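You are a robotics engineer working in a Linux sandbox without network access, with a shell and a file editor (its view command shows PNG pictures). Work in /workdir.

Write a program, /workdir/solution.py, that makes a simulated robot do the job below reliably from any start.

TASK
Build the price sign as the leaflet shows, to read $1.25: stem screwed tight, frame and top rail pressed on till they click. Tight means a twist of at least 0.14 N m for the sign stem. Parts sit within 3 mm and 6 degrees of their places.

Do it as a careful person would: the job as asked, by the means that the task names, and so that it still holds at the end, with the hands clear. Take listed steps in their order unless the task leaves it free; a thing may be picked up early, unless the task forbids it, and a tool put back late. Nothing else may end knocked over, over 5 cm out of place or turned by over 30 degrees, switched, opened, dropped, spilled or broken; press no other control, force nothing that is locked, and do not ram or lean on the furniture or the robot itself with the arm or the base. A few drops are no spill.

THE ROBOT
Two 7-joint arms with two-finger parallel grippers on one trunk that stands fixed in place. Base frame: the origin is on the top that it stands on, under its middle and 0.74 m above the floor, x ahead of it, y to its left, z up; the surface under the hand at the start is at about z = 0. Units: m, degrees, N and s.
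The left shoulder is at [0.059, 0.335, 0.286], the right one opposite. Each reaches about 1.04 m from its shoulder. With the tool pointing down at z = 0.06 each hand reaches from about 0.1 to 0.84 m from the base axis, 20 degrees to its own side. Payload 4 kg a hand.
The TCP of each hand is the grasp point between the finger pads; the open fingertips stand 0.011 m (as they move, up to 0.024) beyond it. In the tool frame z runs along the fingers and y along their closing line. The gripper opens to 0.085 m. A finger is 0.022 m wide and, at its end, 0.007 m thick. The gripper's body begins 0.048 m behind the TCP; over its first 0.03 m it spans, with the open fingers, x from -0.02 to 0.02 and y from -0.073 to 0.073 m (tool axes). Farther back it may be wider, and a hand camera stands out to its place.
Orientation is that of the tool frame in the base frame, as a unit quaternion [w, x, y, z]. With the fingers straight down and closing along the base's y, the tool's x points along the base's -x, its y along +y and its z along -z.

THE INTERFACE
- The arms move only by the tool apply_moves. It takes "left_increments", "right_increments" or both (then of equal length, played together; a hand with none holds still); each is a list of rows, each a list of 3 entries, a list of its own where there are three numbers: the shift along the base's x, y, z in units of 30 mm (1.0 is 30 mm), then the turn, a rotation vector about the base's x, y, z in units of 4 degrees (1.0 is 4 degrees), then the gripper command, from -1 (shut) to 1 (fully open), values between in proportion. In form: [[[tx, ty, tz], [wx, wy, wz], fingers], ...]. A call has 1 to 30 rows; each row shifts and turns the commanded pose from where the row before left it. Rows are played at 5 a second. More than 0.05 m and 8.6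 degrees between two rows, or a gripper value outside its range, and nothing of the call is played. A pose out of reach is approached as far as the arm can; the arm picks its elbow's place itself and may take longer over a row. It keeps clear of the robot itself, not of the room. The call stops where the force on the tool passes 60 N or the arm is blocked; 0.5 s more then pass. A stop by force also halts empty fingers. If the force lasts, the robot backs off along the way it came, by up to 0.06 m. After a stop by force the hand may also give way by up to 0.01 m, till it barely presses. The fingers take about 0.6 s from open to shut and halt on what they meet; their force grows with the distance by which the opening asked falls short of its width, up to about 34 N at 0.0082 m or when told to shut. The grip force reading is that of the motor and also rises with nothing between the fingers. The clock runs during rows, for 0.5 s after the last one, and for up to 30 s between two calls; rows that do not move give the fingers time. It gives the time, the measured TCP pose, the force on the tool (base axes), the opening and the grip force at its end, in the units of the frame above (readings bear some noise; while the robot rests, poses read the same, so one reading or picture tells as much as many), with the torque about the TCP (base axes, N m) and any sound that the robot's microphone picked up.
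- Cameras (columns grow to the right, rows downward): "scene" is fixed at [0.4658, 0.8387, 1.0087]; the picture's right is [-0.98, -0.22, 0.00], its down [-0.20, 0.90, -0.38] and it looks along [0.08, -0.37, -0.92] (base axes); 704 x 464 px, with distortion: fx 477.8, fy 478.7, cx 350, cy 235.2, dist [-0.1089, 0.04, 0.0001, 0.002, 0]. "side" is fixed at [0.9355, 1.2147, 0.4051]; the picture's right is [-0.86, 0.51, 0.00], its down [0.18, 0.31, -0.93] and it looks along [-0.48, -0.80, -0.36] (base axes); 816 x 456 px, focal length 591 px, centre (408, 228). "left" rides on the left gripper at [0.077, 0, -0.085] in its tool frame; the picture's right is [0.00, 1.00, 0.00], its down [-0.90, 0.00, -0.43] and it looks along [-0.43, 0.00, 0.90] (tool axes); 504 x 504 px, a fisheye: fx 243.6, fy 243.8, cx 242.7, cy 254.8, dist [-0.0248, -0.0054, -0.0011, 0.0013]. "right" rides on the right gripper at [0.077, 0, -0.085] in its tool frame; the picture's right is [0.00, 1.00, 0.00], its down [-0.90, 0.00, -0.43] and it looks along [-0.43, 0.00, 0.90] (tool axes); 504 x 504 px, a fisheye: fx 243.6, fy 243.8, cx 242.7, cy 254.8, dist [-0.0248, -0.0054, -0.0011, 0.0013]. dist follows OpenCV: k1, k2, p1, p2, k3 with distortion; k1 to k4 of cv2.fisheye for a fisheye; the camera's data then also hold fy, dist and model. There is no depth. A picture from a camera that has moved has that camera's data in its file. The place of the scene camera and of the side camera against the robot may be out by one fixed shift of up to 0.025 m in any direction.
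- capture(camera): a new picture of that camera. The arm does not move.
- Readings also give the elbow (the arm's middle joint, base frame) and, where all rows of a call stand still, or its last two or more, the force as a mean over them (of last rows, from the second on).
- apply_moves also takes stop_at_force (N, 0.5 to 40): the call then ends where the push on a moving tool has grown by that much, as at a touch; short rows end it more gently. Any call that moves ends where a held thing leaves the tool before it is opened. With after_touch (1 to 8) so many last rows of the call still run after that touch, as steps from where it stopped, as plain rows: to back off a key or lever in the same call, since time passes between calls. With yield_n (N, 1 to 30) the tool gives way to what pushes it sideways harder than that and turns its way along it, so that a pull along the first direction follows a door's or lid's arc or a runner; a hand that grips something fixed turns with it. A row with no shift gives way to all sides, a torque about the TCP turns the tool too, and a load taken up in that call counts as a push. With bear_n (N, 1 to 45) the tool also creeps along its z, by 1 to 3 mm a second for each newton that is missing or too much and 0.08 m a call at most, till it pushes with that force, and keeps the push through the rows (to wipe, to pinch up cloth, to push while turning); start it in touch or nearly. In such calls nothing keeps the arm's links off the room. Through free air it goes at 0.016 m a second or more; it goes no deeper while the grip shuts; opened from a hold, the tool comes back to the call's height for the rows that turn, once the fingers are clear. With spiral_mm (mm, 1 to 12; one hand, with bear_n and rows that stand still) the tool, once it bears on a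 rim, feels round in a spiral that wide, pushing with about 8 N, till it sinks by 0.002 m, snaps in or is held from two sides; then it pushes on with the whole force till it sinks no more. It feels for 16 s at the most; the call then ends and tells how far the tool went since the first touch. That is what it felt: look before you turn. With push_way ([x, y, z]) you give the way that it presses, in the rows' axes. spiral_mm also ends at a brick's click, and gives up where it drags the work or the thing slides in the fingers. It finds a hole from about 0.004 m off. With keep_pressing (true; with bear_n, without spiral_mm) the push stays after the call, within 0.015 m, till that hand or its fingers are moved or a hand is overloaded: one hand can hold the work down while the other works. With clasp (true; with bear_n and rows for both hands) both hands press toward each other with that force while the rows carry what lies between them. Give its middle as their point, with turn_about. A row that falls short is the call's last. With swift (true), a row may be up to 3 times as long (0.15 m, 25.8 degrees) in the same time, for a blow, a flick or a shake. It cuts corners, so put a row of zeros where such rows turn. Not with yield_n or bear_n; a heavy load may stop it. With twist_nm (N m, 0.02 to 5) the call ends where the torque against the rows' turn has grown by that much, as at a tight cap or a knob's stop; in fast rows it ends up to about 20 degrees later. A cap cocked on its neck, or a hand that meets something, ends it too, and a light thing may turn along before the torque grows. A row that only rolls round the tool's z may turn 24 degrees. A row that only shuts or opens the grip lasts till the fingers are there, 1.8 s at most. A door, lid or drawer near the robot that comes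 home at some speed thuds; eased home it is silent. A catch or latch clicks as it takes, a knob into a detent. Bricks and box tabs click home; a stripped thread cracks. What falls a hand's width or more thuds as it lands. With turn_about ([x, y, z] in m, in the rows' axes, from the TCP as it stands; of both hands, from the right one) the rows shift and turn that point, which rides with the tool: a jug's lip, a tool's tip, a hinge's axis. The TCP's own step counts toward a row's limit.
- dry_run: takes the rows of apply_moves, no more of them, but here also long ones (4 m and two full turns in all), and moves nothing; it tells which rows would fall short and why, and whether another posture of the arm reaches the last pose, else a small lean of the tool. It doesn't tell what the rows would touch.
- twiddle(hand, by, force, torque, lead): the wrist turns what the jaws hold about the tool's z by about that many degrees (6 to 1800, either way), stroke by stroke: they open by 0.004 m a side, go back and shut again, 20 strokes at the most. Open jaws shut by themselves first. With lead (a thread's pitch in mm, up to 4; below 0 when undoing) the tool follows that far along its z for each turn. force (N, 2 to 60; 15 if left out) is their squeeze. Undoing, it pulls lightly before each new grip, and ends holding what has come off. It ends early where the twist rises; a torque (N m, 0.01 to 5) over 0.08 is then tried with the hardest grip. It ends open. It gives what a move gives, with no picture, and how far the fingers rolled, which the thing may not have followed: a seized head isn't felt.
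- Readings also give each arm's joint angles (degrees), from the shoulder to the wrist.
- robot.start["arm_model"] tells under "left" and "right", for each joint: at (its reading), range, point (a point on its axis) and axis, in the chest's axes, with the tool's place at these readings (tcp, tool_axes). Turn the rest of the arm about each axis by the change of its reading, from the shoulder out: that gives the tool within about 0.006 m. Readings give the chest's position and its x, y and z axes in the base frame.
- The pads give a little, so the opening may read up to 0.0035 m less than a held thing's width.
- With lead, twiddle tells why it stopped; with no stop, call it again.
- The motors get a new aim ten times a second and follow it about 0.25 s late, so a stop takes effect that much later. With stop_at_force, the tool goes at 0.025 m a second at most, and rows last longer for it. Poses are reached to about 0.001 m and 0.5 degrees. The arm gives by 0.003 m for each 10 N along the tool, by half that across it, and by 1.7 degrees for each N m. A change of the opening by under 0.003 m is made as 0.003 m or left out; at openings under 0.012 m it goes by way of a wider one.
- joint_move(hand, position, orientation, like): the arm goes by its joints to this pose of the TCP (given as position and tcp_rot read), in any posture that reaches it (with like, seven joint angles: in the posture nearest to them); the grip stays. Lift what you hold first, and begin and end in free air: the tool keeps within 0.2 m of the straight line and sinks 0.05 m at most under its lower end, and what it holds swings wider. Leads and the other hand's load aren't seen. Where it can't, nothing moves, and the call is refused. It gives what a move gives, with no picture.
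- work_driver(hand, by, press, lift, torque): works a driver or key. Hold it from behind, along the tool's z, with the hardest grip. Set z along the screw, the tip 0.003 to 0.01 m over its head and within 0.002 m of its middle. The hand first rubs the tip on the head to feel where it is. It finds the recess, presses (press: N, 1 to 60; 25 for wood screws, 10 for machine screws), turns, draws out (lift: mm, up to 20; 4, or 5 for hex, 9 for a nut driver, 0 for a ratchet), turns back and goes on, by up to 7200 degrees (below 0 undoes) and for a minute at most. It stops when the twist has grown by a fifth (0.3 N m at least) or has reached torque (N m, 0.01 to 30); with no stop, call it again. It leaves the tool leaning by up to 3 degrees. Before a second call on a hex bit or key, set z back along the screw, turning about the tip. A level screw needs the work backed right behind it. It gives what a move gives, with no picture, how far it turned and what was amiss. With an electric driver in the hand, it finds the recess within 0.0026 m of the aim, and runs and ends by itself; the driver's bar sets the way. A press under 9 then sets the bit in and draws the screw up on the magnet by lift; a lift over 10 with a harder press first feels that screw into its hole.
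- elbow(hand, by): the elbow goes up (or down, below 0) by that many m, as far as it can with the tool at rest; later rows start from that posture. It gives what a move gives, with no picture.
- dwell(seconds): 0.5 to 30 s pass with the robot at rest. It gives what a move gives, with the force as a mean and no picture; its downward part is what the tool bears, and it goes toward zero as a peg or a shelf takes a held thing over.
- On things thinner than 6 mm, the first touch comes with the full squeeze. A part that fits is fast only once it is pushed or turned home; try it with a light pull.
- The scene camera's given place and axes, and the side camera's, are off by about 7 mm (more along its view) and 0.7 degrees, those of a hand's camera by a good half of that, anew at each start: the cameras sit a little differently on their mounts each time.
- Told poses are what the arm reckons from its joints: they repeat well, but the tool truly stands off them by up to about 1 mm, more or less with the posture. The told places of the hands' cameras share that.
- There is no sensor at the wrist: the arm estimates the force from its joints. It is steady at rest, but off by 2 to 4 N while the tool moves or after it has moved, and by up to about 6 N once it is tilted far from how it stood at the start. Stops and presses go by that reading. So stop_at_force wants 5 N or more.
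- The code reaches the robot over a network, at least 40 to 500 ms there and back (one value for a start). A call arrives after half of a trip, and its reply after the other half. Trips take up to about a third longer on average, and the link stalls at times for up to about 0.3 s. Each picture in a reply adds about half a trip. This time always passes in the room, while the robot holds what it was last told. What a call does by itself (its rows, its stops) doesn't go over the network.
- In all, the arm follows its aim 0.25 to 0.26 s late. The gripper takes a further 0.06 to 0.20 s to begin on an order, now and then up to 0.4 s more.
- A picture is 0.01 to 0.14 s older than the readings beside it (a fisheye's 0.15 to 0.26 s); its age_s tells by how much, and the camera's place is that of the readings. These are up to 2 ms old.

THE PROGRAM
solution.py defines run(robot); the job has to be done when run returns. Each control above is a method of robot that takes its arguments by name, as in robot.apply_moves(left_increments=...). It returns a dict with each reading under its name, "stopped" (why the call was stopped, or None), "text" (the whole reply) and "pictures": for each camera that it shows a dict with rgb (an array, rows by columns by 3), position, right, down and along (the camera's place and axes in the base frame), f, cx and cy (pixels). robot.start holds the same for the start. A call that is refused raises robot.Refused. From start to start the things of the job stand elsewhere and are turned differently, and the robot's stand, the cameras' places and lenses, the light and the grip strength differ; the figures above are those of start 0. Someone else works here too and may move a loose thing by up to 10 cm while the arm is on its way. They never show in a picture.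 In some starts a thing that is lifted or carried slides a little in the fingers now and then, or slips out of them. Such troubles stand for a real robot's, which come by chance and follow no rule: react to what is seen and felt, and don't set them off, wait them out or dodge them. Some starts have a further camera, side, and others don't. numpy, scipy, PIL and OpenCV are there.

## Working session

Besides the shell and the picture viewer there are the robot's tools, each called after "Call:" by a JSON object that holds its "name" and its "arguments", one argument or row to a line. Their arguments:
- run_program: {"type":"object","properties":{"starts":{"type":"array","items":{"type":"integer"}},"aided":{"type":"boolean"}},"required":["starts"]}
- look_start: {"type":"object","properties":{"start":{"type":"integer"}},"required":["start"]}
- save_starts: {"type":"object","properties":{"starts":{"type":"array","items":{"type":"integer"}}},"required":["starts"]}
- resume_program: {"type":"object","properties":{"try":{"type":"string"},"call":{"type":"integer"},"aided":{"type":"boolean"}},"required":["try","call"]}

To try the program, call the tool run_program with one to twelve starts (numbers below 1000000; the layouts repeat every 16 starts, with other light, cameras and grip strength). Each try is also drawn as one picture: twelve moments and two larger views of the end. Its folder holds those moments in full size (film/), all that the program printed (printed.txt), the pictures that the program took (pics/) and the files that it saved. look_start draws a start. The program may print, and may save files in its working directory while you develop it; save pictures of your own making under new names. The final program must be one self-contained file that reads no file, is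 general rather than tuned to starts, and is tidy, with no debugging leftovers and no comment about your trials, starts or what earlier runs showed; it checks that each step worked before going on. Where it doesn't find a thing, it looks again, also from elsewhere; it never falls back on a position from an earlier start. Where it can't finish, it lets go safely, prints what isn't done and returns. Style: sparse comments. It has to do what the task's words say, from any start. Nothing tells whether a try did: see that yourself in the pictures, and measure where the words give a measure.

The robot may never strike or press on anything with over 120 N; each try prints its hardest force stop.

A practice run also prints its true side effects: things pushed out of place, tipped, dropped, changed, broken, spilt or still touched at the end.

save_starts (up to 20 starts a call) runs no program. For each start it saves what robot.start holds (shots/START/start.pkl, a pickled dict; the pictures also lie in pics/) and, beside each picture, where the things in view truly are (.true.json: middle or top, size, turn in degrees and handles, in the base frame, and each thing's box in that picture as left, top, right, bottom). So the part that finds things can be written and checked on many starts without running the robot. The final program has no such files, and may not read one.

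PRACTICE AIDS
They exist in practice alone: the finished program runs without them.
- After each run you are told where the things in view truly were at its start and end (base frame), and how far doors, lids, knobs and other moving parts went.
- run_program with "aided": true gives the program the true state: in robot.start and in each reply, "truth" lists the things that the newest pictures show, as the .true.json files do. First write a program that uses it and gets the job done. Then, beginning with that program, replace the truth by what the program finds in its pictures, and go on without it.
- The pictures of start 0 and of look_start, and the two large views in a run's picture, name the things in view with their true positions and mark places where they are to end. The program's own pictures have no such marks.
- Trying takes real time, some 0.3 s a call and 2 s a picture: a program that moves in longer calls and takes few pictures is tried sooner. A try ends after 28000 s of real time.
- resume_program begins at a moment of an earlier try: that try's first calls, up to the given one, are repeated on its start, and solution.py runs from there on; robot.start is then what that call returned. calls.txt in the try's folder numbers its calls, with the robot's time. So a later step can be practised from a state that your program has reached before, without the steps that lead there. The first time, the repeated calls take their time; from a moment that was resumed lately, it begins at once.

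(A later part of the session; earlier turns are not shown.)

```bash
cd /workdir; cat src/f_cell.py; sed -n 135,175p src/b_parts.py
```

```text
# ---------------------------------------------------------------- the workplace

FACING = turn(z=-135)  # how a thing stands that faces the bench's front
SURROUNDINGS = [BENCH_TOP] + [Body(Shape([solid]), BENCH) for solid in (
    box(2400, (-500, -400), (0, 1200)), box((-900, -420), (-480, 140), (0, 130)), box((400, 900), (-480, 140), (0, 170)))]
UNSEEN = Body(Shape([box(900, (-400, -130), (0, 275)), box(900, (-130, 140), (0, 200))]), BENCH)
WORK_AREA = np.array([(-0.42, -0.44, 0), (0.40, 0.14, 0.27)])
SURVEY = (((-250, 120, 400), (-160, -50)), ((-190, -110, 440), (-160, -30)), ((110, -70, 440), (150, -30)),
          ((210, 130, 390), (150, -50)), ((-30, 230, 360), (-20, -60)))
LENGTHWISE = np.array([(x, 0, 0, 0, 0, 0) for x in range(-100, 101, 2)])
SLIDES = np.r_[[(x, 0, z, 0, a, 0) for x in range(-20, 21, 2) for z in range(-16, 27, 2) for a in range(-24, 25, 3)], LENGTHWISE]
ON_THE_LEVEL = np.array([1, 1, 0, 0, 0, 1])


class Cell:
    """The robot, the things on its bench, and the looking that keeps track of them."""

    def __init__(self, robot):
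        self.robot, self.reply = robot, dict(robot.start)
        self.left = Hand(self, "left", (0.38, 0.6, 0.3), (0.38, 0.335, 0.376), [0, 2, 0, 88, 0, 90, 0], stride=29, roll=125)
        self.right = Hand(self, "right", (0.3, -0.04, 0.3), (0.3, -0.04, 0.3), [80, 11, 36, 98, -6, 73, -44], stride=6, roll=80)
        self.hands = self.left, self.right
        self.leaflet, self.foot = Thing("leaflet", Kind(LEAFLET), None, FACING), Thing("foot", Kind(FOOT))
        self.numeral_block = Thing("numeral block", Kind(NUMERAL_BLOCK, [UP]), None, FACING)
        self.fitting_block = Thing("fitting block", Kind(FITTING_BLOCK, [UP]), None, FACING)
        self.frame = Thing("frame", FRAME_KIND, self.fitting_block, FACING @ FRAME_IN_BLOCK)
        self.flash = Thing("flash", FLASH_KIND, self.fitting_block, FACING @ FLASH_IN_BLOCK)
        self.tiles = [Thing("tile", TILE_KIND, self.numeral_block, FACING @ slot) for slot in BLOCK_SLOTS]
        self.rail, self.stem = Thing("rail", RAIL_KIND), Thing("stem", STEM_KIND)
        self.things = [self.leaflet, self.foot, self.fitting_block, self.frame, self.flash, self.numeral_block,
                       *self.tiles, self.rail, self.stem]
        self.surveys, self.clicked = 0, False

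    def call(self, control, **arguments):
        try:
            reply = getattr(self.robot, control)(**arguments)
        except self.robot.Refused as refusal:
            raise Trouble(f"a call was refused ({refusal})") from None
        self.reply.update(reply)
        self.clicked |= any(sound in str(reply.get("heard")) for sound in ("snap", "click"))
        return reply

    def other(self, hand):
        return self.right if hand is self.left else self.left

    def holder(self, thing):
        return next((hand for hand in self.hands if hand.load is thing), None)

    def standing(self, but=()):
        return [t for t in self.things if not t.lost and t not in but and not self.holder(t)]

    def group(self, root):
        return [root] + [t for t in self.things if t.root is root and t is not root]

    def skyline(self):
        return max([0.11] + [t.heights[1] for t in self.standing([self.leaflet])])

    def obstacles(self, hand):
        other = self.other(hand)
        return [*SURROUNDINGS, *self.standing(), *other.bodies(other.aim), *other.limbs()] + ([UNSEEN] if self.leaflet.lost else [])

    def put(self, root, T):
        change = T @ inv(root.T)
        for thing in self.group(root):
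            thing.T = change @ thing.T

    def match(self, root, views, spread, reaches, unseen=0.0):
        """Fits a thing, with all that sits in it, to the views. Returns the share of its outline that matches."""
        group = self.group(root)
        free = Free(group, np.full(6, spread) if root.askew else spread * ON_THE_LEVEL + (0, 0, 0.5, 0, 0, 0))
        matches = fit(group, views, [free], self.standing(group), reaches)
        if not root.askew:
            free.set(free.value * (1, 1, 0, 1))  # the height only takes up the error in the camera's
        return share(*matches.values(), unseen=unseen)

    def locate(self, root, views, within=2.0, least=0.7):
        """Searches the views for a thing, with all that sits in it, within some distance of its last place."""
        group, before, large = self.group(root), root.T, root is self.leaflet
        shape, last = merged(group), apply(inv(BENCH), root.centre)
        rests = [shift(z=level) @ T for T in root.kind.rests for level in (0, 0.019)[:1 + root.fallen]]
        low, high = np.maximum(WORK_AREA[0], last - within), np.minimum(WORK_AREA[1], last + within)
        high[2] = max(apply(T, shape.corners)[:, 2].max() for T in rests) + 0.012
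        if root.fallen:
            high[2] = min(WORK_AREA[1, 2], self.skyline() + shape.radius)
        cloud = Cloud(views, shape.colour, self.standing(group), BENCH, low, high, 0.01 if large else 0.004)
        yaws = heading(FACING[:3, 0]) + np.array([-1, 1]) * (20 if large else 180)
        options = [(T, True) for T in root.haunts] if root.lost else [(before, root.askew)]
        options += [(T, askew) for askew in (False, True)[:1 + root.fallen]
                    for T in search(shape, cloud, rests, askew, yaws, 3 + 2 * root.fallen)]
        found = []
        for T, askew in options:
            for turned in flipped(shape, T, root.kind.flips[:1]):
                root.askew = askew
                self.put(root, turned)
                if root is self.rail:  # its long edges match wherever along them it lies
                    root.T = likeliest(root, views, self.standing(group), nudged(turned, LENGTHWISE))
                matched = self.match(root, views, 6 + 14 * large, (20, 14, 8, 5, 3) if large else (8, 5, 3, 2))
                bulk = max(cloud.score(shape, np.array([T, root.T])))
                afloat = max(0, min(root.clearance(o) for o in [BENCH_TOP, *self.standing(group)]) - 0.004) * askew
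                note("candidate", root, askew, bulk, matched - 25 * afloat)  #DEV
                found.append((bulk + matched - 25 * afloat - 0.1 * askew + 0.04 * root.T[:3, 0] @ before[:3, 0], root.T, askew))
        score, T, root.askew = max(found, key=lambda f: f[0], default=(0, before, False))
        self.put(root, T if score > least else before)
        self.put(root, moved(root.T, -UP * root.heights[0] * (root.heights[0] < 0.0035)))
        for thing in group:
            thing.lost = bool(score <= least)
        note("located", root, score)  #DEV

    def calibrate(self, views):
        """Finds the left camera's turn from how its views of the same things agree."""
        groups = [self.group(t) for t in (self.foot, self.fitting_block, self.numeral_block) if not t.lost]
        bodies = sum(groups, [])
        for reaches in (4, 3, 2), (2, 2):
            frees = [Free(group, 3 * ON_THE_LEVEL) for group in groups]
            frees.append(Free([self.left.mount], [0.3] * 3 + [0.5] * 3, inv(CAMERA)))
            fit(bodies, views, frees, self.standing(bodies), reaches)
            place_camera_by_fingers(views)

    def survey(self):
        """Looks the bench over, from other places each time, and finds what isn't where it was."""
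        views, rng = [], np.random.default_rng(self.surveys)
        for eye, target in SURVEY:
            eye = eye + rng.uniform(-50, 50, 3) * (self.surveys > 0)
            eye[1] = min(eye[1], 70 if self.left.load else np.inf)
            eyes = [apply(BENCH, eye * (k, 1, 1) * MM) for k in (1, 0.8, 0.6)]
            views.append(self.left.look_from(apply(BENCH, np.r_[target, 0] * MM), eyes))
        self.study([v for v in views if v])

    def study(self, views):
        first, self.surveys = self.surveys == 0, self.surveys + 1
        if first:
            place_camera_by_fingers(views)
        roots = [t for t in self.things if t.root is t and not self.holder(t)]
        for root in roots:
            if not root.lost and self.match(root, views, 3, (4, 3, 2)) < 0.4:
                for thing in self.group(root):
                    thing.lost = True
        for root in roots:
            if first and root is self.rail:
                self.calibrate(views)
            if root.lost:
                self.locate(root, views, least=0.45 if root.fallen else 0.7)  # a fallen thing gets a closer look anyway
                root.fallen |= root.lost and bool(root.kind.grips) and not first

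    def look_at(self, thing, *stations, distance=0.22):
        """Pictures of a thing from about these azimuths and elevations, where little hides it."""
        def hidden(eye):
            sight = apply(thing.T, thing.shape.points[::7]) - eye
            first = np.min([o.entry(eye, unit(sight)) for o in self.standing([thing])], axis=0)
            return round(3 * np.mean(first < np.linalg.norm(sight, axis=1) - 0.003)) * thing.fallen

        views = []
        for azimuth, elevation in stations:
            eyes = [thing.centre + (distance + d) * direction(azimuth + a, elevation + e)
                    for d in (0, 0.07) for e in (0, 14, -16)[:2 + thing.fallen] for a in (0, 25, -25, 50, -50)]
            views.append(self.left.look_from(thing.centre, sorted(eyes, key=hidden)))
        if not any(views):
            raise Trouble(f"the {thing.name} can't be looked at")
        return [v for v in views if v]

    def follow(self, root, views, witness=None):
        """Corrects a thing's place from new views. If they don't match, it is searched for nearby, also in the witness's view."""
        before, centre, askew = root.T, root.centre, root.askew
        matched = self.match(root, views, 1 if askew else 3, (8, 5, 3, 2), 1.0)
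        note("follow", root, matched, *difference(before, root.T))  #DEV
        if matched < 0.4:
            self.put(root, before)
            self.locate(root, views + ([witness.look()] if witness else []), 0.22)
            if root.lost or np.linalg.norm(root.centre - centre) > 0.004:
                raise Trouble(f"the {root.name} is not where it was seen")
            self.put(root, before)
            root.askew = askew

    def adjust(self, thing, views, play):
        """Fits a thing alone, within its play in its own axes. Returns the share of its outline that matches."""
        before = thing.T  #DEV
        matched = share(fit([thing], views, [Free([thing], play, thing.T)], self.standing(), (4, 3, 2))[thing])
        note("adjust", thing, matched, *difference(before, thing.T))  #DEV
        return matched

    def read(self, thing, views):
        """Reads a tile or the rail, which tells the way round it is and a tile's label."""
        readings = []
        for T, view in itertools.product(flipped(thing.shape, thing.T, thing.kind.flips), views):
            scores = read_tile(view, T) if thing.shape is TILE else {"rail": read_rail(view, T)}
            readings += [(score, label, T) for label, score in scores.items() if thing.label in (None, label)]
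        score, label, T = max(readings, key=lambda r: r[0])
        note("read", thing, label, *sorted(r[0] for r in readings)[:-4:-1])  #DEV
        if score > (0.6 if thing.shape is TILE else 0.4):
            thing.T, thing.label, thing.way_known = T, label, True
            thing.name = f"tile {label}" if thing.shape is TILE else label

    def inspect(self, thing):
        """Takes a close look at a thing before it is picked up."""
        if thing.lost:
            raise Trouble(f"the {thing.name} is not to be seen")
        if thing.seat:
            views = self.look_at(thing, (heading(-thing.T[:3, 1]), 52))
            self.follow(thing.root, views)
            if self.adjust(thing, views, (1, 0.5, 0, 1, 0, 0.5)) < 0.3:
                thing.lose()
                raise Trouble(f"the {thing.name} is not in its place")
        else:
            before, side = thing.T, unit(np.cross(UP, thing.T[:3, 2 * (thing is self.stem)]))
            side = heading(side * np.sign(side @ BENCH[:3, 1]))
            views = self.look_at(thing, *[(side + 90, 55), (side - 90, 55)] * thing.fallen, (side, 50), (side, 84))
            if not thing.fallen:
                self.choose_attitude(thing, views)
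            self.locate(thing, views, thing.shape.radius + 0.1)
            if thing.lost:
                raise Trouble(f"the {thing.name} is not where it was seen")
            if not thing.fallen:
                self.follow(thing, views[-1:])
            if thing.shape in (TILE, RAIL):
                thing.T = min(flipped(thing.shape, thing.T, (X, Y, UP)), key=lambda T: gap(before, T)[1])
                thing.way_known &= gap(before, thing.T)[1] < 40
        if thing.shape in (TILE, RAIL):
            self.read(thing, views)
        else:
            thing.way_known = True

    def choose_attitude(self, thing, views):
        """Finds which way a loose thing rests on the bench."""
        centre, yaw, found = thing.centre, heading(thing.T[:3, 0]), []
        for rest in thing.kind.rests:
            T = turn(z=yaw) @ rest
            for thing.T in flipped(thing.shape, moved(T, (centre - apply(T, thing.shape.centre)) * (1, 1, 0)),
                                   [Y] * (thing.shape in (STEM, FLASH))):
                found.append((self.match(thing, views, 5, (12, 8, 5, 3, 2)), thing.T))
        note("attitude", thing, *[f[0] for f in found])  #DEV
        thing.T = max(found, key=lambda f: f[0])[1]

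    def watch_load(self):
        """Takes a picture of the left hand's load with the right hand, from as near the fingers' closing line as it can."""
        target, closing = self.left.load.centre - UP * 0.02, self.left.T[:3, 1]
        places = [(far, direction(a, e)) for far in (0.22, 0.29, 0.37) for a in range(-200, -60, 12) for e in (16, 30, 48)]
        places = sorted((5 * far - 4 * abs(way @ closing) + abs(way[2] - 0.44), *target + far * way)
                        for far, way in places if abs(way @ closing) > 0.25)
        return self.right.look_from(target, np.array(places)[:, 1:], ((0, -6, 0), (28, 0, 0), (-28, 0, 0)))

    def check_hold(self, own, side, seat):
        """Measures from both hands' views how the left hand's load has slid between the fingers."""
        hand, thing, group, blockers = self.left, self.left.load, self.group(seat.root), self.standing()
        pads, before, views, cameras, found = hand.T @ shift(z=0.012), thing.T, [own], [], []
        own.hiders = []
        if side:
            side.mount = copy.copy(side.mount)
            views, cameras = [own, side], [Free([side.mount], [1.5, 1.5, 2, 0.3, 0.3, 0.4], np.eye(4))]
            fit(group, [side], cameras, [*blockers, thing])
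        for thing.T in before, likeliest(thing, views, blockers, nudged(pads, SLIDES) @ inv(pads) @ before):
            lead, free = 0.05 * (thing.T is before), Free([thing], (3, 0.7, 3, 0.5, 3, 0.4), pads)
            matched = share(fit([thing, *group], views, [free, *cameras], blockers, (5, 3, 2, 2))[thing])
            found.append((matched + lead, difference(pads, thing.T @ inv(before) @ pads)))
            note("hold", thing, found[-1][0], *found[-1][1], "|", *free.doubt[::2], "|", *[v for c in cameras for v in c.value])  #DEV
        matched, slide = max(found, key=lambda f: f[0])
        slide *= (1, 0, 1, 0, 1, 0)
        thing.T = nudged(pads, slide * (matched > 0.5) * ramp(np.linalg.norm(slide), 1, 2.2)) @ inv(pads) @ before
        hand.hold = inv(hand.T) @ thing.T
        note("held", thing)  #DEV
            width = size @ closing
            found += grips(cost + abs(aside) / 60, width, min(width + 12, 85), closing, way, deepest,
                           (0, 15, -15, 30, -30, 45, -45, 60, -60))
    return found


def either(make):
    return make(1) + make(-1)


def flipped(shape, T, about):
    """The pose, and the pose turned over about each of these axes through the shape's middle."""
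    return [T] + [T @ pose(shape.centre, rot(180 * axis)) @ pose(-shape.centre) for axis in about]


class Kind:
    """A part's shape, the turns that leave it alike to the eye, its ways of lying, and its usual and rare grips."""

    def __init__(self, shape, flips=(), tips=(0,), usual=(), rare=()):
        self.shape, self.flips, self.usual, self.grips = shape, flips, usual, [*usual, *rare]
        self.rests = [moved(T, -UP * apply(T, shape.corners)[:, 2].min()) for T in [turn(x=a) for a in tips]]


STEM_KIND = Kind(STEM, [Y], (-90, 0), grips(0, 24, 45, X, Y, (0, 10.5, 28), (-40, -30, -50, -10, 15, 35))
                 + [g for a in range(0, 180, 30) for g in grips(0, 24, 45, direction(a), -UP, (0, 0, 28))],
                 [g.at(turn(z=a) @ g.T) for a in range(0, 180, 30) for g in all_round(3, X, 24, 24, (0, 56))])
FRAME_KIND = Kind(FRAME, [UP], (93.3, -93.3), grips(0, 11.5, 32, Y, -UP, (0, 0, 41), (0, 12, -12, 24, -24))
                  + either(lambda s: either(lambda t: grips(2, 54, 72, UP, s * Y, (t * 45.5, s * 4, 47), (0, 20, -20))))
                  + either(lambda s: grips(2, 24, 45, X, s * Y, (0, s * 10, 7), (0, s * 25)))
                  + either(lambda s: grips(3, 11.5, 36, Y, s * X, (s * -76, 0, 45), (0, 25, -25))),
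                  all_round(3, Y, 201, 11.5, (20, 28)) + all_round(3, X, 24, 20, (0, 20)) + all_round(3, Y, 10, 11.5, (28, 74))
                  + either(lambda s: all_round(3, UP, sorted((s * 40, s * 51)), 11.5, (20, 74))
                           + all_round(3, Y, sorted((s * 40, s * 51)), 11.5, (28, 74))
                           + all_round(4, Y, sorted((s * 89.5, s * 100.5)), 11.5, (20, 98))
                           + all_round(4, X, sorted((s * 89.5, s * 100.5)), 11.5, (76, 98))))
TILE_KIND = Kind(TILE, [X, Y, UP], (90, -90), grips(0, 4, 20, Y, -UP, (0, 0, 48), (0, 15, -15, 30, -30))
                 + grips(2, 4, 26, Y, UP, (0, 0, 22), (0, 25, -25, 45, -45))
                 + either(lambda s: grips(2, 4, 26, Y, s * X, (0, 0, 13), (0, s * -25)))
                 + either(lambda s: [g for z in (13, 33, 53)
                                     for g in grips(2, 40, 50, X, s * Y, (0, s * 1.7, z), (0, 20, -20))])
                 + either(lambda s: grips(3, 66, 76, UP, s * Y, (0, s * 1.7, 33), (0, 15, -15))),
```

```bash
cd /workdir; cat src/g_handling.py
```

```text
# ---------------------------------------------------------------- handling parts

LETTING_GO = 0.009
SPOTS = apply(BENCH, [(x, y, 0) for x in np.arange(-0.33, 0.2, 0.04) for y in np.arange(-0.17, 0.06, 0.04)])
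MISSES = np.array([(0, 0, 0), (0, 1.3, 0), (1.5, 0, 0), (-1.5, 0, 0), (0, -1.3, 0)]) * MM
MEETINGS = np.array(list(itertools.product((0.36, 0.44, 0.52), (0.14, 0.26, 0.38), (0.2, 0.28))))


def cheapest(options, rough, extra):
    """The least cost and its option; the slow `extra` is worked out only while it can matter."""
    best, least = None, np.inf
    for k in np.argsort(rough)[:800]:
        if rough[k] + 0.1 >= least:
            break
        cost = rough[k] + extra(options[k])
        if cost < least:
            best, least = options[k], cost
    return least, best


def scattered(shape, attitudes, places, along=(1, 1, 1)):
    """Every attitude with the shape's middle at every place."""
    centres = attitudes[:, :3, :3] @ shape.centre + attitudes[:, :3, 3]
    return moved(attitudes, (places[:, None] - centres) * along).reshape(-1, 4, 4)


@functools.lru_cache(None)
def midair(shape):
    return scattered(shape, pose(R=Rotation.random(900, random_state=0).as_matrix()), MEETINGS)


@functools.lru_cache(500)
def offering(hand, shape, grip):
    """For each pose of a part in midair: the hand's strain with that grip on it, and how far the tool points left."""
    T = midair(shape) @ grip.T
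    return hand.reach(T).astype(np.float32), T[:, 1, 2].astype(np.float32)


@functools.lru_cache(None)
def apart(a, b):
    """Whether two hands can have these grips on one thing at a time."""
    return angle(a.T[:3, 2], b.T[:3, 2]) > 65 and all(
        gripper(a.T @ shift(z=-i), a.opening).clearance(gripper(b.T @ shift(z=-j), b.opening), 0.005) > 0.0025
        for i, j in ((0, 0), (0.025, 0), (0, 0.025)))


@functools.lru_cache(None)
def takes(shape, grip):
    """Whether the open fingers get into that grip without touching the part, and both pads then bear on it."""
    body, spots = Body(shape, np.eye(4)), np.mgrid[-10.5:11, 1:2, -25.5:0].reshape(3, -1).T
    pads = [apply(grip.T, spots * (MM, s * (grip.width / 2 - 1.5 * MM), MM) + UP * fingertip(grip.width)) for s in (-1, 1)]
    return (Body(swept_gripper(round(grip.opening, 3), HOVER), grip.T).clearance(body) > 0.5 * MM
            and all((np.min([s.distance(pad) for s in shape.solids], axis=0) < 0).sum() > 3 for pad in pads))


class Handler(Cell):
    """Picks parts up, changes the grip on them and sets them in."""

    def crowding(self, T, opening, thing):
        """A cost for the want of room on the way to T along the fingers."""
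        cost, body = 0.0, Body(swept_gripper(round(opening, 3), HOVER), T)
        for obstacle in [*SURROUNDINGS, *self.standing([thing])]:
            room = body.clearance(obstacle, 0.012)
            if room < -0.2 * MM:
                return np.inf
            cost += 0.6 * (1 - room / 0.012) ** 3
        return cost

    def picking(self, thing, grips, further=lambda grip: 0):
        """The cost of the best of these grips on a thing where it is, with any further cost, and that grip."""
        def extra(grip):
            cost = self.crowding(thing.T @ grip.T, grip.opening, thing)
            return cost + further(grip) if cost < np.inf and (grip.cost < 3 or takes(thing.shape, grip)) else np.inf

        costs = [g.cost + sum(g.width == m.width and angle(g.T[:3, 2], m.T[:3, 2]) < 35 for m in thing.missed) for g in grips]
        return cheapest(grips, self.left.reach(thing.T @ np.array([g.T for g in grips])) + costs, extra)

    def placing(self, thing, grip, seat, homes):
        """The cost of setting a thing at the best of its homes on the seat with that grip, and that home."""
        if abs(apply(grip.T, UP * fingertip(grip.width))[0]) > 0.03:
            return np.inf, None
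        places, costs = zip(*homes)
        return cheapest(places, self.left.reach(seat.T @ np.array(places) @ grip.T) + costs,
                        lambda home: self.crowding(seat.T @ home @ grip.T, grip.width + LETTING_GO, thing))

    def direct_grip(self, thing, seat, homes):
        """The cost of the best grip that both takes the thing from where it is and sets it in, and that grip."""
        grips = thing.kind.grips if thing.seat else [g for g in thing.kind.usual if g.cost < 1 or not thing.askew]
        return self.picking(thing, grips, lambda grip: self.placing(thing, grip, seat, homes)[0])

    def laying(self, thing, grip, onward=()):
        """The cost of laying a thing on the best free spot, where one of the onward grips can take it, and its pose."""
        def above_bench(rest, g):
            return gripper(rest @ g.T, g.opening).heights[0] > -1.5 * MM

        def extra(T):
            if min(Body(thing.shape, T).clearance(o) for o in self.standing([thing])) < 0.02 \
                    or apply(inv(BENCH) @ T, thing.shape.corners)[:, 1].max() > 0.1:
                return np.inf
            return sum(self.crowding(moved(T, UP * 1.5 * MM) @ g.T, g.opening, thing) for g in [grip, *again[:1]])

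        found = [(np.inf, None)]
        for rest in thing.kind.rests:
            again = sorted((g for g in onward if above_bench(rest, g)), key=onward.get) if onward else []
            if above_bench(rest, grip) and (again or not onward):
                poses = scattered(thing.shape, pose(R=rot(np.arange(0, 360, 15)[:, None] * UP)) @ rest, SPOTS, (1, 1, 0))
                rough = sum(self.left.reach(poses @ g.T) for g in [grip, *again[:1]])
                found.append(cheapest(poses, rough + np.linalg.norm(poses[:, :3, 3] - thing.T[:3, 3], axis=1), extra))
        return min(found, key=lambda f: f[0])

    def meeting_strain(self, thing, left, right):
        (a, a_leftward), (b, b_leftward) = offering(self.left, thing.shape, left), offering(self.right, thing.shape, right)
        return np.where(a_leftward < b_leftward - 0.8, a + b, np.inf)

    def meeting(self, thing, left, right):
        """The cost of the best pose of a thing in the air for both hands to have these grips on it, and that pose."""
        return cheapest(midair(thing.shape), self.meeting_strain(thing, left, right) if apart(left, right) else [],
                        lambda T: np.inf if any(self.crowding(moved(T, -UP * 0.03) @ g.T, OPEN, thing) for g in (left, right)) else 0)

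    def relay(self, thing, first, onward):
        """The right hand's best grip to take a thing from the left hand's and give it back for an onward one, or None."""
        ways = [(g, last) for g in thing.kind.usual if apart(first, g) for last in onward]
        strains = [sum(self.meeting_strain(thing, left, g).min() for left in (first, last)) for g, last in ways]

        def extra(k):
            g, last = ways[k]
            return self.meeting(thing, last, g)[0] + self.meeting(thing, first, g)[0] - strains[k] if apart(last, g) else np.inf

        k = cheapest(range(len(ways)), [g.cost + onward[last] + s for (g, last), s in zip(ways, strains)], extra)[1]
        return None if k is None else ways[k][0]

    def shut_on(self, hand, thing, grip):
        """Shuts the fingers on a thing, which they turn and shift till it lies flat between them."""
        hand.fingers(0)
        note("grip", thing, hand.width / MM, *difference(thing.T @ grip.T, hand.T))  #DEV
        if not max(0.4 * grip.width, grip.width - 4.5 * MM) < hand.width < grip.width + 2.5 * MM:
            hand.fingers(grip.opening)
            hand.line(hand.aim @ shift(z=-HOVER))
            raise Trouble(f"the fingers missed the {thing.name}")
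        hand.load, hand.grip, hand.sure = thing, grip, grip.cost < 1 or not thing.askew
        hand.hold = inv(nudged(grip.T, difference(thing.T @ grip.T, hand.T) * (1, 0, 1, 0, 1, 0)))

    def come_to(self, thing, grip):
        """Brings the open fingers round a thing, with a last look at it on the way."""
        hand = self.left
        hand.fingers(grip.opening)
        hand.travel(thing.T @ grip.T @ shift(z=-HOVER))
        self.follow(thing.root, [hand.look()])
        hand.line(thing.T @ grip.T @ shift(z=0.01 - HOVER))
        goal = thing.T @ grip.T @ shift(z=0.5 * MM)
        if hand.feel(goal, 10) > 3 * MM and hand.feel(goal, 10) > 3 * MM:
            hand.line(hand.aim @ shift(z=-0.05))
            raise Trouble(f"something is in the way of the fingers at the {thing.name}")

    def pick(self, thing, grip):
        """Grips a thing and lifts it: straight up, or else sideways out from under what overhangs it."""
        hand = self.left
        thing.missed += [grip] * (not thing.seat)
        self.come_to(thing, grip)
        thing.haunts = [thing.T]
        self.shut_on(hand, thing, grip)
        thing.seat, thing.askew, thing.missed, thing.refusals, self.clicked = None, False, [], 0, False
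        start, obstacles = hand.aim, self.obstacles(hand)

        def room(by):
            return np.array([min(body.clearance(o) for body in hand.bodies(moved(start, by))) for o in obstacles])

        def scraping(way):
            steps = [*np.linspace(0 * UP, way[0], 3)[1:], *np.linspace(way[0], way[1], 6)[1:]]
            headroom = min(room(way[1] + UP * h).min() for h in (0, 0.04, 0.08))
            return sum(300 * np.maximum(0, least - room(by)).sum() for by in steps) + 40 * max(0, 0.015 - headroom)

        least = np.minimum(room(0 * UP), 0.004) - 0.001
        ways = [(UP * 0.02, UP * 0.065)] + [(UP * h, UP * h + 0.08 * aside) for h in (0.02, 0.007) for aside in
                                            [-start[:3, 2]] + [direction(a, 15) for a in range(0, 360, 30)]]
        rough = [0.6 * (k > 0) + np.minimum(hand.strain(moved(start, way[1])) / 5, 5) for k, way in enumerate(ways)]
        way = cheapest(ways, rough, scraping)[1]
        note("lift", thing, *way[1] / MM)  #DEV
        hand.line(moved(start, way[0]), 0.004)
        hand.line(moved(start, way[1]))

    def drag(self, thing):
        """Draws a thing that can't be gripped to a freer spot, with the fingertips on top of it."""
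        hand, others, centre = self.left, self.standing([thing]), thing.centre

        def tightness(way):
            passing = min(Body(thing.shape, moved(thing.T, k * way + UP * MM)).clearance(o)
                          for k in (0.15, 0.3, 0.5, 0.75, 1) for o in others)
            room = min(o.distance(centre + way + UP * np.c_[[0, 0.05, 0.1]], 0.1) for o in others)
            return 300 * max(0, -passing) + 40 * (0.1 - room) + 100 * max(0, apply(inv(BENCH), centre + way)[1] - 0.07)

        ways = [d * direction(a) for a in range(0, 360, 15) for d in (0.03, 0.055, 0.08)]
        ways = sorted(((tightness(way), way) for way in ways), key=lambda w: w[0])[:12]
        rays = unit([(x, y, -0.5) for x in (0, -0.011, 0.011) for y in (0, -0.011, 0.011)])
        spots = [centre + UP * 0.5 + ray * far for ray, far in zip(rays, thing.entry(centre + UP * 0.5, rays)) if far < 1]
        leans = [(0, 0), (25, 0), (0, 25), (0, -25), (0, 45), (0, -45), (0, 60), (0, -60), (40, 0)]
        options = [(pose(spot, axes(-UP, direction(a)) @ rot([x, y, 0]))
                    @ shift(-0.011 * np.sign(-y), -0.008 * np.sign(x), -fingertip(0)),
                    np.hypot(x, y) / 60 + 30 * np.linalg.norm((spot - centre)[:2]))
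                   for spot in spots for a in range(0, 360, 30) for x, y in leans]

        def drawing(T):
            if self.crowding(T, 0, thing) == np.inf:
                return np.inf, None
            return cheapest([way for _, way in ways], [cost + hand.reach(moved(T, way)) for cost, way in ways],
                            lambda way: sum(self.crowding(moved(T, k * way), 0, thing) for k in (0.25, 0.5, 0.75, 1)) / 2)

        T = cheapest([T for T, _ in options], [cost + hand.reach(T) + ways[0][0] for T, cost in options],
                     lambda T: drawing(T)[0] - ways[0][0])[1]
        if T is None:
            raise Trouble(f"the {thing.name} can't be got at where it is")
        way = drawing(T)[1]
        note("drag", thing, *way / MM, *T[:3, 2])  #DEV
        hand.fingers(0)
        hand.travel(T @ shift(z=-HOVER))
        hand.line(moved(T, UP * 0.006))
        hand.feel(moved(T, -UP * 0.006), 6)
        hand.press(7, between(hand.aim, moved(hand.aim, way), 0.005))
        hand.line(moved(hand.aim, UP * 0.006))
        hand.line(hand.aim @ shift(z=-HOVER))
        thing.T, thing.fallen = moved(thing.T, way), True

    def lay(self, T):
        """Lays the left hand's load on the bench."""
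        hand, thing = self.left, self.left.load
        hand.travel(moved(T, UP * 0.05) @ inv(hand.hold))
        hand.feel(moved(T, -UP * 2 * MM) @ inv(hand.hold))
        self.release(hand)
        thing.T = T

    def meet(self, thing, guest, grip):
        """Brings the other hand before the held thing, ready for that grip, and returns its view of it."""
        host = self.other(guest)
        T = self.meeting(thing, *[grip if hand is guest else host.grip for hand in self.hands])[1]
        if T is None:
            raise Trouble(f"the hands can't meet at the {thing.name}")
        guest.fingers(grip.opening)
        if np.linalg.norm(guest.aim[:3, 3] - host.aim[:3, 3]) < 0.2:
            guest.travel(guest.waiting)
        host.travel(T @ host.grip.T)
        guest.travel(T @ grip.T @ shift(z=-HOVER))
        view = guest.look()
        free = Free([thing], (2, 0.5, 3, 0.3, 3, 0.3), host.T @ shift(z=0.012))
        matched = share(fit([thing], [view], [free], (), (12, 8, 5, 3, 2))[thing])
        note("meet", thing, matched, *free.value)  #DEV
        if matched < 0.4:
            free.set(0)
        return view

    def show(self, thing):
        """Shows the faces of the held thing to the right hand's camera till it is read."""
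        hand = self.left
        facing = [Grip(pose(thing.shape.centre + s * Y * 0.1, axes(-s * Y, x)) @ turn(y=25) @ shift(-0.04), 0, OPEN, 0)
                  for s in (1, -1) for x in (X, -X, UP, -UP)]
        for side in sorted((facing[:4], facing[4:]), key=lambda side: side[0].T[:3, 2] @ hand.grip.T[:3, 2]):
            grip = cheapest(side, np.zeros(4), lambda g: self.meeting(thing, hand.grip, g)[0])[1]
            view, before = self.meet(thing, self.right, grip) if grip else hand.look(), thing.T
            self.read(thing, [view])
            change = inv(before) @ thing.T
            hand.hold, hand.grip = hand.hold @ change, hand.grip.at(inv(change) @ hand.grip.T)
            if thing.way_known:
                return
        self.put_down(hand)

    def hand_over(self, thing, taker, grip):
        giver = self.other(taker)
        self.meet(thing, taker, grip)
        goal = thing.T @ grip.T
        taker.line(goal @ shift(z=0.02 - HOVER))
        if taker.feel(goal, 10) > 3 * MM:
            taker.line(taker.aim @ shift(z=-0.05))
            raise Trouble(f"the {taker.name} hand can't get at the {thing.name}")
        self.shut_on(taker, thing, grip)
        giver.load = None
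        giver.fingers(giver.grip.opening)
        giver.line(giver.aim @ shift(z=-HOVER))

    def take(self, thing, seat, homes, may_lay):
        """Picks a thing up; where no grip from there will set it in, it is first brought somewhere handier."""
        grip = thing.way_known and self.direct_grip(thing, seat, homes)[1]
        if grip:
            return self.pick(thing, grip)
        onward, grips, options = self.setting_grips(thing, seat, homes), list(thing.kind.grips), []
        while len(options) < 8 and (grip := self.picking(thing, grips)[1]):
            options.append(grip)
            grips.remove(grip)
        for grip in options if may_lay and thing.way_known and onward else ():
            T = self.laying(thing, grip, onward)[1]
            if T is not None:
                self.pick(thing, grip)
                return self.lay(T)
        for grip in options:
            if self.relay(thing, grip, onward):
                return self.pick(thing, grip)
        if options:
            self.pick(thing, options[0])
        elif thing.seat:
            raise Trouble(f"the {thing.name} can't be gripped where it is")
        else:
            self.drag(thing)

    def setting_grips(self, thing, seat, homes):
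        return {g: cost for g in thing.kind.usual if (cost := g.cost + self.placing(thing, g, seat, homes)[0]) < np.inf}

    def settle(self, thing, seat, homes):
        """Whether a thing has come to rest in one of its homes, as a fallen one may."""
        for home, _ in homes:
            x, y, z, *tilt, yaw = difference(seat.T @ home, thing.T)
            if thing.way_known and not thing.missed and np.hypot(x, y) < 3 and -7 < z < 3 and np.hypot(*tilt) < 6 and abs(yaw) < 8:
                thing.set_in(seat, home @ turn(z=yaw))
        return thing.seat is seat

    def install(self, thing, seat, homes, **lowering):
        """Brings a thing from wherever it is to one of its homes on the seat, by as many changes of grip as it takes."""
        for turns in range(12):
            if thing.seat is seat:
                return
            if not self.holder(thing):
                self.inspect(thing)
                if not self.settle(thing, seat, homes):
                    self.take(thing, seat, homes, turns < 2)
            elif self.right.load:
                onward = self.setting_grips(thing, seat, homes)
                grip = cheapest(list(onward), list(onward.values()), lambda g: self.meeting(thing, g, self.right.grip)[0])[1]
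                if grip:
                    self.hand_over(thing, self.left, grip)
                else:
                    self.put_down(self.right)
            elif not thing.way_known:
                self.show(thing)
            elif self.left.sure and (home := self.placing(thing, self.left.grip, seat, homes)[1]) is not None:
                self.park()
                self.lower(seat, home, **lowering)
            elif thing.refusals < 2 and (grip := self.relay(thing, self.left.grip, self.setting_grips(thing, seat, homes))):
                self.hand_over(thing, self.right, grip)
            else:
                self.put_down(self.left)
        raise Trouble(f"no grip on the {thing.name} will set it in")

    def park(self):
        if gap(self.right.aim, self.right.waiting)[0] > 0.01 and not self.right.load:
            self.right.travel(self.right.waiting)
            if self.right.reading("joint angles")[2] < 25:  # from there the elbow would drift toward the wall
                self.right.unwind()

    def lower(self, seat, home, rim, enough, spiral=None, post=0):
        """Lowers the load, which meets the seat at the height `rim`, till it is within `enough` of its home, and lets go.

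        With a post on one side along the seat's x, the load keeps clear of its top and then slides down along it.
        """
        hand, thing, entry, toward = self.left, self.left.load, rim - home[2, 3], post * MM * X

        def over(height, aside=0):
            return seat.T @ pose(UP * height + aside) @ home @ inv(hand.hold)

        def height():
            return (inv(seat.T) @ thing.T - home)[2, 3]

        def sight():
            side, own = self.right.look() if witness else self.watch_load(), hand.look()
            self.follow(seat.root, [own], side and self.right)
            self.check_hold(own, side, seat)
            return side and self.right

        if seat.lost:
            raise Trouble(f"the {seat.name} is not to be seen")
        thing.haunts[1:], top = [seat.T @ home], max(t.heights[1] for t in self.group(seat.root))
        clear, witness = max(top + 0.008 - Body(thing.shape, seat.T @ home).heights[0], entry + 0.025), None
        hand.travel(over(clear + 0.018, -4 * toward))
        for miss in MISSES[:3 if spiral else None]:
            witness = sight()
            slid, turned = gap(inv(hand.hold), hand.grip.T)
            if slid > 5 * MM or turned > 5:
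                hand.grip = hand.grip.at(inv(hand.hold))
                return
            hand.line(over(clear, -4 * toward))
            if hand.feel(over(entry + 0.015, -4 * toward)) < 3 * MM:
                witness = sight()
                hand.line(over(entry + 0.009, miss), gain=0.7)
                hand.line(over(entry + 0.004, miss + toward), gain=0.7)
                note("aim", thing, *difference(seat.T @ shift(z=entry + 0.004) @ home, thing.T))  #DEV
                hand.feel(over(-2 * MM, miss / 2), 6, over(max(entry - 0.006, 0), miss + toward))
                note("felt", thing, *difference(seat.T @ home, thing.T))  #DEV
                if height() > enough and spiral:
                    hand.press(8, spiral_mm=spiral)
                    note("spiralled", thing, *difference(seat.T @ home, thing.T))  #DEV
                if height() < enough:
                    self.follow(seat.root, [hand.look()], witness)
                    thing.set_in(seat, home)
                    self.release(hand)
                    return self.park()
            hand.line(moved(hand.aim, UP * (clear - height())), 0.006)
        hand.sure, thing.refusals = False, thing.refusals + 1
        raise Trouble(f"the {thing.name} does not go in")

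    def release(self, hand):
        hand.load = None
        hand.fingers(hand.grip.width + LETTING_GO)
        hand.line(hand.aim @ shift(z=-0.03), 0.008)
        hand.line(hand.aim @ shift(z=-0.03))

    def put_down(self, hand):
        """Gets rid of the load on a free spot, as gently as the grip allows."""
        thing = hand.load
        T = self.laying(thing, hand.grip)[1] if hand is self.left else None
        if T is not None:
            return self.lay(T)
        attitudes = pose(R=rot(np.arange(0, 360, 15)[:, None] * UP)) @ thing.T
        poses = scattered(thing.shape, attitudes, SPOTS + UP * 0.1) @ inv(hand.hold)
        T = cheapest(poses, hand.reach(poses), lambda T: 100 * (0.03 - min(
            body.clearance(o) for body in hand.bodies(moved(T, -UP * hand.lowest(T))) for o in self.standing())))[1]
        if T is not None:
            hand.travel(T)
        hand.feel(moved(hand.aim, -UP * hand.lowest(hand.aim)))
        self.release(hand)
        thing.fallen = thing.askew = True

    def recover(self, look):
        """Draws the hands back and, if need be, finds out afresh where everything is."""
        for hand in self.hands:
            hand.unload()
            if hand.clearance(hand.aim) < 0.005 and hand.load:
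                hand.feel(moved(hand.aim, UP * 0.06), 15)
            elif hand.clearance(hand.aim) < 0.005:
                hand.fingers(max(hand.opening, hand.width + LETTING_GO * (hand.width > 0.002)))
                hand.feel(hand.aim @ shift(z=-0.04), 15)
        self.park()
        if any(thing.lost for thing in self.things[1:]) or (look and not any(hand.load for hand in self.hands)):
            self.survey()
```

```bash
cd /workdir; cat src/h_job.py; cat dev/replay.py dev/t43.py dev/t44.py dev/build.py dev/drops.py dev/ed.py
```

```text
# ---------------------------------------------------------------- the job

TIGHT = 0.2
RAIL_RESTING = shift(z=1.5 * MM) @ RAIL_HOME
STEM_HOMES = [(turn(z=a) @ STEM_ON_STUD, 0) for a in range(0, 360, 15)]
RAIL_HOMES = [(RAIL_RESTING @ turn(z=a), 0) for a in (0, 180)]
FLASH_HOMES = [(FLASH_HOME @ turn(z=a), 0) for a in (0, 180)]
STEM_TURNING = [g for a in range(0, 180, 15) for g in grips(0, 24, 45, direction(a), -UP, (0, 0, 24))]
FRAME_PRESSING = FRAME_KIND.usual[:6]
RAIL_PRESSING = grips(0, 0, 0, Y, -UP, (0, 0, 22), (0, 10, -10))


class Assembly(Handler):
    """The leaflet's steps. Each goes on from wherever an earlier attempt at it left off."""

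    def find_parts(self):
        if not self.surveys:
            place_camera_by_fingers([View(self.robot.start["pictures"]["right"], self.right.width, self.right.mount)])
            self.park()
            self.survey()
        missing = [t.name for t in self.things if t.lost and t.root is t and t is not self.leaflet]
        if missing:
            raise Trouble(f"not found: {', '.join(missing)}")

    def examine(self, thing, within):
        """Looks at the sign, twice if in doubt, and makes sure that a part sits where it is thought to."""
        front = heading(-(self.frame.T if self.frame.root is self.foot else FACING)[:3, 1])
        for station in (front, 28), (front + 30, 18):
            views = self.look_at(thing, station, distance=0.2)
            self.follow(self.foot, views)
            home = thing.T
            matched = self.adjust(thing, views, (2, 0, 4, 0, 2, 0))
            (off, turned), thing.T = gap(home, thing.T), home
            if thing.shape is TILE or thing is self.rail:
                self.read(thing, views)
            upright, thing.T = thing.T[2, 2] > 0 and (thing is self.rail or gap(home, thing.T)[1] < 90), home
            if matched > 0.3 and off < within and turned < 4 and upright:
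                return
        thing.lose()
        raise Trouble(f"the {thing.name} does not sit as it should")

    def fit_stem(self):
        hand, stem = self.left, self.stem
        self.install(stem, self.foot, STEM_HOMES, rim=32 * MM, enough=3 * MM, spiral=4)
        self.examine(stem, 8 * MM)
        self.come_to(stem, self.best(stem, STEM_TURNING))
        level = hand.aim
        for _ in range(6):
            reply = hand.call("twiddle", hand=hand.name, by=720, force=15, torque=TIGHT, lead=1.25)
            note("twiddle", stem, reply["stopped"], reply.get("fingers rolled"))  #DEV
            if "twist" in (reply["stopped"] or "") and abs(reply.get("fingers rolled", 0)) < 30:
                break
        hand.opening = hand.width
        hand.call("elbow", hand=hand.name, by=0.3)
        hand.line(moved(level, -UP * 0.008))
        hand.fingers(0)
        hand.tare = hand.reading("force")[2]
        twist = hand.press(10, [hand.aim @ turn(z=2 * max(k, 0)) for k in range(-2, 11)])["left_moment"][2]
        hand.fingers(0.045)
        twist -= hand.reading("moment")[2]
        note("twist", stem, twist)  #DEV
        hand.line(moved(hand.aim, UP * HOVER))
        if twist < TIGHT:
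            raise Trouble("the stem is not tight")
        stem.T = moved(stem.T, UP * (STEM_HOME - stem.T)[2, 3])

    def frame_homes(self):
        """The frame's homes, facing about the bench's front, with a cost for the room they leave the later steps."""
        frame, rail = self.frame, Body(RAIL, self.frame.T)
        tiles = [next(t for t in self.tiles if t.label == label) for label in PRICE]
        before, homes = {thing: thing.T for thing in [frame, *tiles]}, []
        for yaw in (0, 15, -15, 30, -30):
            frame.T = pose(self.foot.T[:3, 3]) @ FACING @ turn(z=yaw) @ FRAME_HOME
            rail.T = frame.T @ RAIL_HOME
            level = [cost for g, cost in self.setting_grips(self.rail, frame, RAIL_HOMES).items() if abs(g.T[2, 2]) < 0.5]
            costs = [min(level, default=np.inf), self.direct_grip(self.flash, rail, FLASH_HOMES)[0]]
            for tile, home in zip(tiles, TILE_HOMES):
                costs.append(self.direct_grip(tile, frame, [(home, 0)])[0])
                tile.T = frame.T @ home
            note("yaw", frame, yaw, *map(float, costs))  #DEV
            homes.append((inv(self.foot.T) @ frame.T, np.minimum(costs, 9).sum() + abs(yaw) / 20))
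            for thing, T in before.items():
                thing.T = T
            if max(costs) < 3:
                break
        return homes

    def fit_frame(self):
        hand, frame = self.left, self.frame
        if frame.seat is not self.foot:
            self.install(frame, self.foot, self.frame_homes(), rim=92.3 * MM, enough=9 * MM, spiral=4)
        grip = self.best(frame, FRAME_PRESSING)
        self.come_to(frame, grip)
        hand.grip = grip
        hand.fingers(0)
        self.click(28, 42)
        frame.T = self.foot.T @ turn(z=heading((inv(self.foot.T) @ frame.T)[:3, 0])) @ FRAME_HOME
        self.release(hand)
        self.confirm(frame, grip)

    def best(self, thing, grips):
        grip = self.picking(thing, grips)[1]
        if grip is None:
            raise Trouble(f"the {thing.name} can't be got at on the sign")
        return grip

    def click(self, *forces):
        """Presses down, harder each time, till a click is heard."""
        for force in forces:
            self.left.press(force)
            note("press", self.frame, self.clicked, self.left.T[2, 3] / MM)  #DEV
            if self.clicked:
                return

    def confirm(self, thing, grip):
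        """Makes sure that a pressed part has clicked and sits level; one that hasn't clicked is to be put on anew."""
        if not self.clicked:
            thing.missed.append(grip)
            thing.lose()
            raise Trouble(f"the {thing.name} did not click")
        self.examine(thing, 2 * MM)

    def read_tiles(self):
        block = self.numeral_block
        for turned in (0, 180):
            views = self.look_at(block, (heading(-block.T[:3, 1]) + turned, 52), distance=0.26)
            self.follow(block, views)
            for tile in self.tiles:
                if not tile.label:
                    self.read(tile, views)
            labels = [t.label for t in self.tiles]
            if all(labels.count(label) == 1 for label in PRICE):
                return
            for tile in self.tiles:
                if labels.count(tile.label) > 1:
                    tile.label = None
        raise Trouble("the tiles of the price can't be told from the others")

    def fit_tile(self, label):
        tile, home = next(t for t in self.tiles if t.label == label), TILE_HOMES[PRICE.index(label)]
        homes = [(home, 0), (shift(z=28 * MM) @ home, 3)]  # from a grip that doesn't fit in, it slides the last bit
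        self.install(tile, self.frame, homes, rim=74 * MM, enough=10 * MM, post=int(home[0, 3] / 0.06))
        tile.set_in(self.frame, home)
        self.examine(tile, 3 * MM)

    def fit_rail(self):
        hand, rail = self.left, self.rail
        self.install(rail, self.frame, RAIL_HOMES, rim=108 * MM, enough=4 * MM)
        self.examine(rail, 6 * MM)
        grip = self.best(rail, RAIL_PRESSING)
        hand.fingers(0)
        hand.travel(moved(rail.T @ grip.T, UP * 0.045))
        self.follow(self.foot, [hand.look()])
        hand.line(moved(rail.T @ grip.T, UP * 0.008))
        hand.feel(moved(rail.T @ grip.T, -UP * 0.006))
        note("touch", rail, *difference(rail.T @ grip.T, hand.T))  #DEV
        self.click(20, 30, 42)
        hand.line(moved(hand.aim, UP * 0.04))
        rail.T = moved(rail.T, UP * (self.frame.T @ RAIL_HOME - rail.T)[2, 3])
        self.confirm(rail, grip)

    def fit_flash(self):
        self.install(self.flash, self.rail, FLASH_HOMES, rim=22 * MM, enough=6.5 * MM, spiral=3)
        self.examine(self.flash, 3 * MM)

    def attempt(self, step, *arguments):
        for tries in range(16):
            try:
                if tries:
                    self.recover(look=tries % 2 == 0)
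                step(*arguments)
                return True
            except Trouble as trouble:
                print(f"Trouble: {trouble}")
                note("TROUBLE", self.foot, trouble)  #DEV
        return False

    def build(self):
        """Goes through the steps. Returns those that are not done."""
        steps = {"find the parts": (self.find_parts,), "read the tiles": (self.read_tiles,),
                 "screw the stem on": (self.fit_stem,), "press the frame on": (self.fit_frame,),
                 **{f"put tile {label} in": (self.fit_tile, label) for label in PRICE},
                 "press the rail on": (self.fit_rail,), "put the flash in": (self.fit_flash,)}
        for name in list(steps):
            if not self.attempt(*steps[name]):
                break
            del steps[name]
        return list(steps)


def run(robot):
    job = Assembly(robot)
    undone = job.build()
    for hand in job.hands:
        try:
            if hand.load:
                job.put_down(hand)
            hand.travel(hand.waiting)
        except Trouble as trouble:
            print(f"Trouble: {trouble}")
    print("Not done: " + "; ".join(undone) if undone else "The sign is built.")
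from t7 import *
import lib
exec(open('/workdir/dev/rec.py').read().split('def snapshot')[1].split('def run(robot)')[0].join(['def snapshot','']))
class Run:
    def __init__(s,run):
        s.log=loadlog(run); s.states=pickle.load(open(glob.glob(f'/workdir/runs/{run}')[0]+'/states.pkl','rb'))
    def at(s,k,before=False):
        """job as it stood after it had digested call k (or before the call), and that call's view"""
        j=Assembly(FakeRobot(s.log[0][2])); restore(j,s.states[k-before])
        for n,kw,r in s.log[:k+1]:
            if isinstance(r,dict): j.reply.update(r)
        r=s.log[k][2]; v=None
        for h in j.hands:
            if isinstance(r,dict) and h.name in r['pictures']:
                v=View(r['pictures'][h.name],h.width,h.mount); v.truth={t['name']:t for t in r.get('truth',[])}
                o=j.other(h); v.hiders=[gripper(o.T,o.width),*h.bodies(h.T)[1:]]
        return j,v
    def pic(s,k,what,fov=70,size=(500,500),before=False,**kw):
        j,v=s.at(k,before); t=next(t for t in j.things if t.name==what); B=[b for b in j.standing() if b.root is t.root]+[t]*bool(j.holder(t))
        if j.holder(t): v.hiders=v.hiders[:1]
        return zoomv(v,t.centre,fov,size,bodies=B,blockers=j.standing(),up=-v.T[:3,1],**kw)
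    def calls(s,a,b,h='left'):
        for k in range(a,b+1):
            n,kw,r=s.log[k]
            print(k,n,{x:(len(y) if 'incr' in x else y) for x,y in kw.items()},*([r] if isinstance(r,str) else [r.get(h+'_'+x,'') for x in('position','force','width')]+[(r.get('stopped') or '')[:70],r.get('heard','')]))
from t41 import *
for run in CASES:
    j,c,N=case(run); T0=j.flash.T
    for i in range(0,25,5):
        L=[]; lib.note=lambda w,t,*v: L.append((np.linalg.norm(t.centre-c)*1000,*v)) if w=='candidate' else L.append(v)
        j.flash.lose(); j.flash.T=T0
        V=[View(pic(run,k),.003,j.left.mount) for k in N[i:i+5]]; j.locate(j.flash,V)
        C=sorted(L[:-1],key=lambda l:-l[2]-l[3])
        print(run,N[i],'score %.2f'%L[-1][0],'err',(j.flash.centre-c)*1000,'n',j.flash.T[:3,1],'up',j.flash.T[:3,2],' | '.join('%.0fmm %d %.2f %.2f'%l for l in C[:3]), 'far:',['%.0fmm %d %.2f %.2f'%l for l in C if l[0]>60][:1])
from replay import *
rows=[]
for run,ks in (('027_start314',(649,657)),('027_start315',(472,483)),('027_start311',(535,543))):
    R=Run(run); K=[k for k in range(ks[0],ks[1]+1) if R.log[k][0]=='capture'][-5:]; a=[];b=[]
    for k in K:
        j,v=R.at(k); c=next(np.array(t['centre']) for kk in range(ks[0],ks[1]+40) for t in R.log[kk][2].get('truth',[]) if t['name']=='sale flash' and R.log[kk][0]=='capture')
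        m=(c+R.at(ks[1])[0].flash.centre)/2
        a.append(zoomv(v,m,55,(360,270),g=1)); b.append(zoomv(v,m,55,(360,270),g=1,img=np.dstack([filled(v.mask('orange'))*255]*3)))
    print(run,K,c,R.at(ks[1])[0].flash.centre)
    rows+=[np.hstack(a),np.hstack(b)]
cv2.imwrite('/tmp/a.png',np.vstack(rows))
import sys, glob, re
dev = 'final' not in sys.argv
extra = [a for a in sys.argv[1:] if a.endswith('.py')]
s = ''.join(open(f).read() for f in sorted(glob.glob('/workdir/src/*.py')))
if dev: s += ''.join('\n\n'+open(f).read() for f in extra) + open('/workdir/dev/rec.py').read()
else: s = ''.join(l for l in s.splitlines(True) if not l.rstrip().endswith('#DEV'))
compile(s, 'solution.py', 'exec'); open('/workdir/solution.py', 'w').write(s); print(len(s.splitlines()), 'lines')
def with_drops(robot, chances):
    """Practice only: lets go of the load at a random row of a carry."""
    rng = np.random.default_rng(int(abs(robot.start["left_position"][0]) * 1e4 + robot.start["pictures"]["left"]["rgb"].sum() % 9973))
    state = dict(load=None, left=np.inf, count={})
    def apply_moves(**kw):
        key = next(k for k in kw if k.endswith("_increments")); hand = getattr(JOB, key.split("_")[0]); rows = kw[key]; t = hand.load
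        if t is not state["load"] and not any(h.load for h in JOB.hands if h is not hand):
            state["load"] = t
            if t:
                n = state["count"].get(t, 0); c = chances.get(t.name.split()[0], ())
                state["left"] = int(rng.uniform(1, 45)) if n < len(c) and rng.random() < c[n] else np.inf
        if not t or len(kw) > 1 or sum(bool(h.load) for h in JOB.hands) > 1 or rows[0][2] > -0.99 or not np.any([r[:2] for r in rows]):
            return robot.apply_moves(**kw)
        if state["left"] >= len(rows):
            state["left"] -= len(rows); return robot.apply_moves(**kw)
        k, wide = state["left"], float(np.clip(2 * (hand.width + 0.008) / OPEN - 1, -1, 1)); state["left"] = np.inf
        state["count"][t] = state["count"].get(t, 0) + 1
        still = lambda f: [[0, 0, 0], [0, 0, 0], f]
        robot.apply_moves(**{key: rows[:min(k, 27)] + [[a, b, wide] for a, b, _ in rows[min(k, 27):][:2]] + [still(wide)]})
        r = robot.apply_moves(**{key: [still(wide)] * 2 + [still(-1)] * 5})
        note("DROP", t, *r[hand.name + "_position"])
        return {**r, "stopped": "practice drop"}
    class Dropping:
        start, Refused = robot.start, robot.Refused
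        def __getattr__(self, name):
            return apply_moves if name == "apply_moves" else getattr(robot, name)
    return Dropping()

_plain = run
def run(robot):
    _plain(with_drops(robot, dict(stem=(0.4,), frame=(0.5,), tile=(0.3,), rail=(0.5,), flash=(1, 0.6))))
def sub(f,a,b,n=1):
    s=open('/workdir/src/'+f).read(); assert s.count(a)>=1,(f,a); open('/workdir/src/'+f,'w').write(s.replace(a,b) if n==0 else s.replace(a,b,n))
def cut(f,a,b,new):
    s=open('/workdir/src/'+f).read(); i=s.index(a); k=s.index(b,i+1) if b else len(s); open('/workdir/src/'+f,'w').write(s[:i]+new+s[k:])
```

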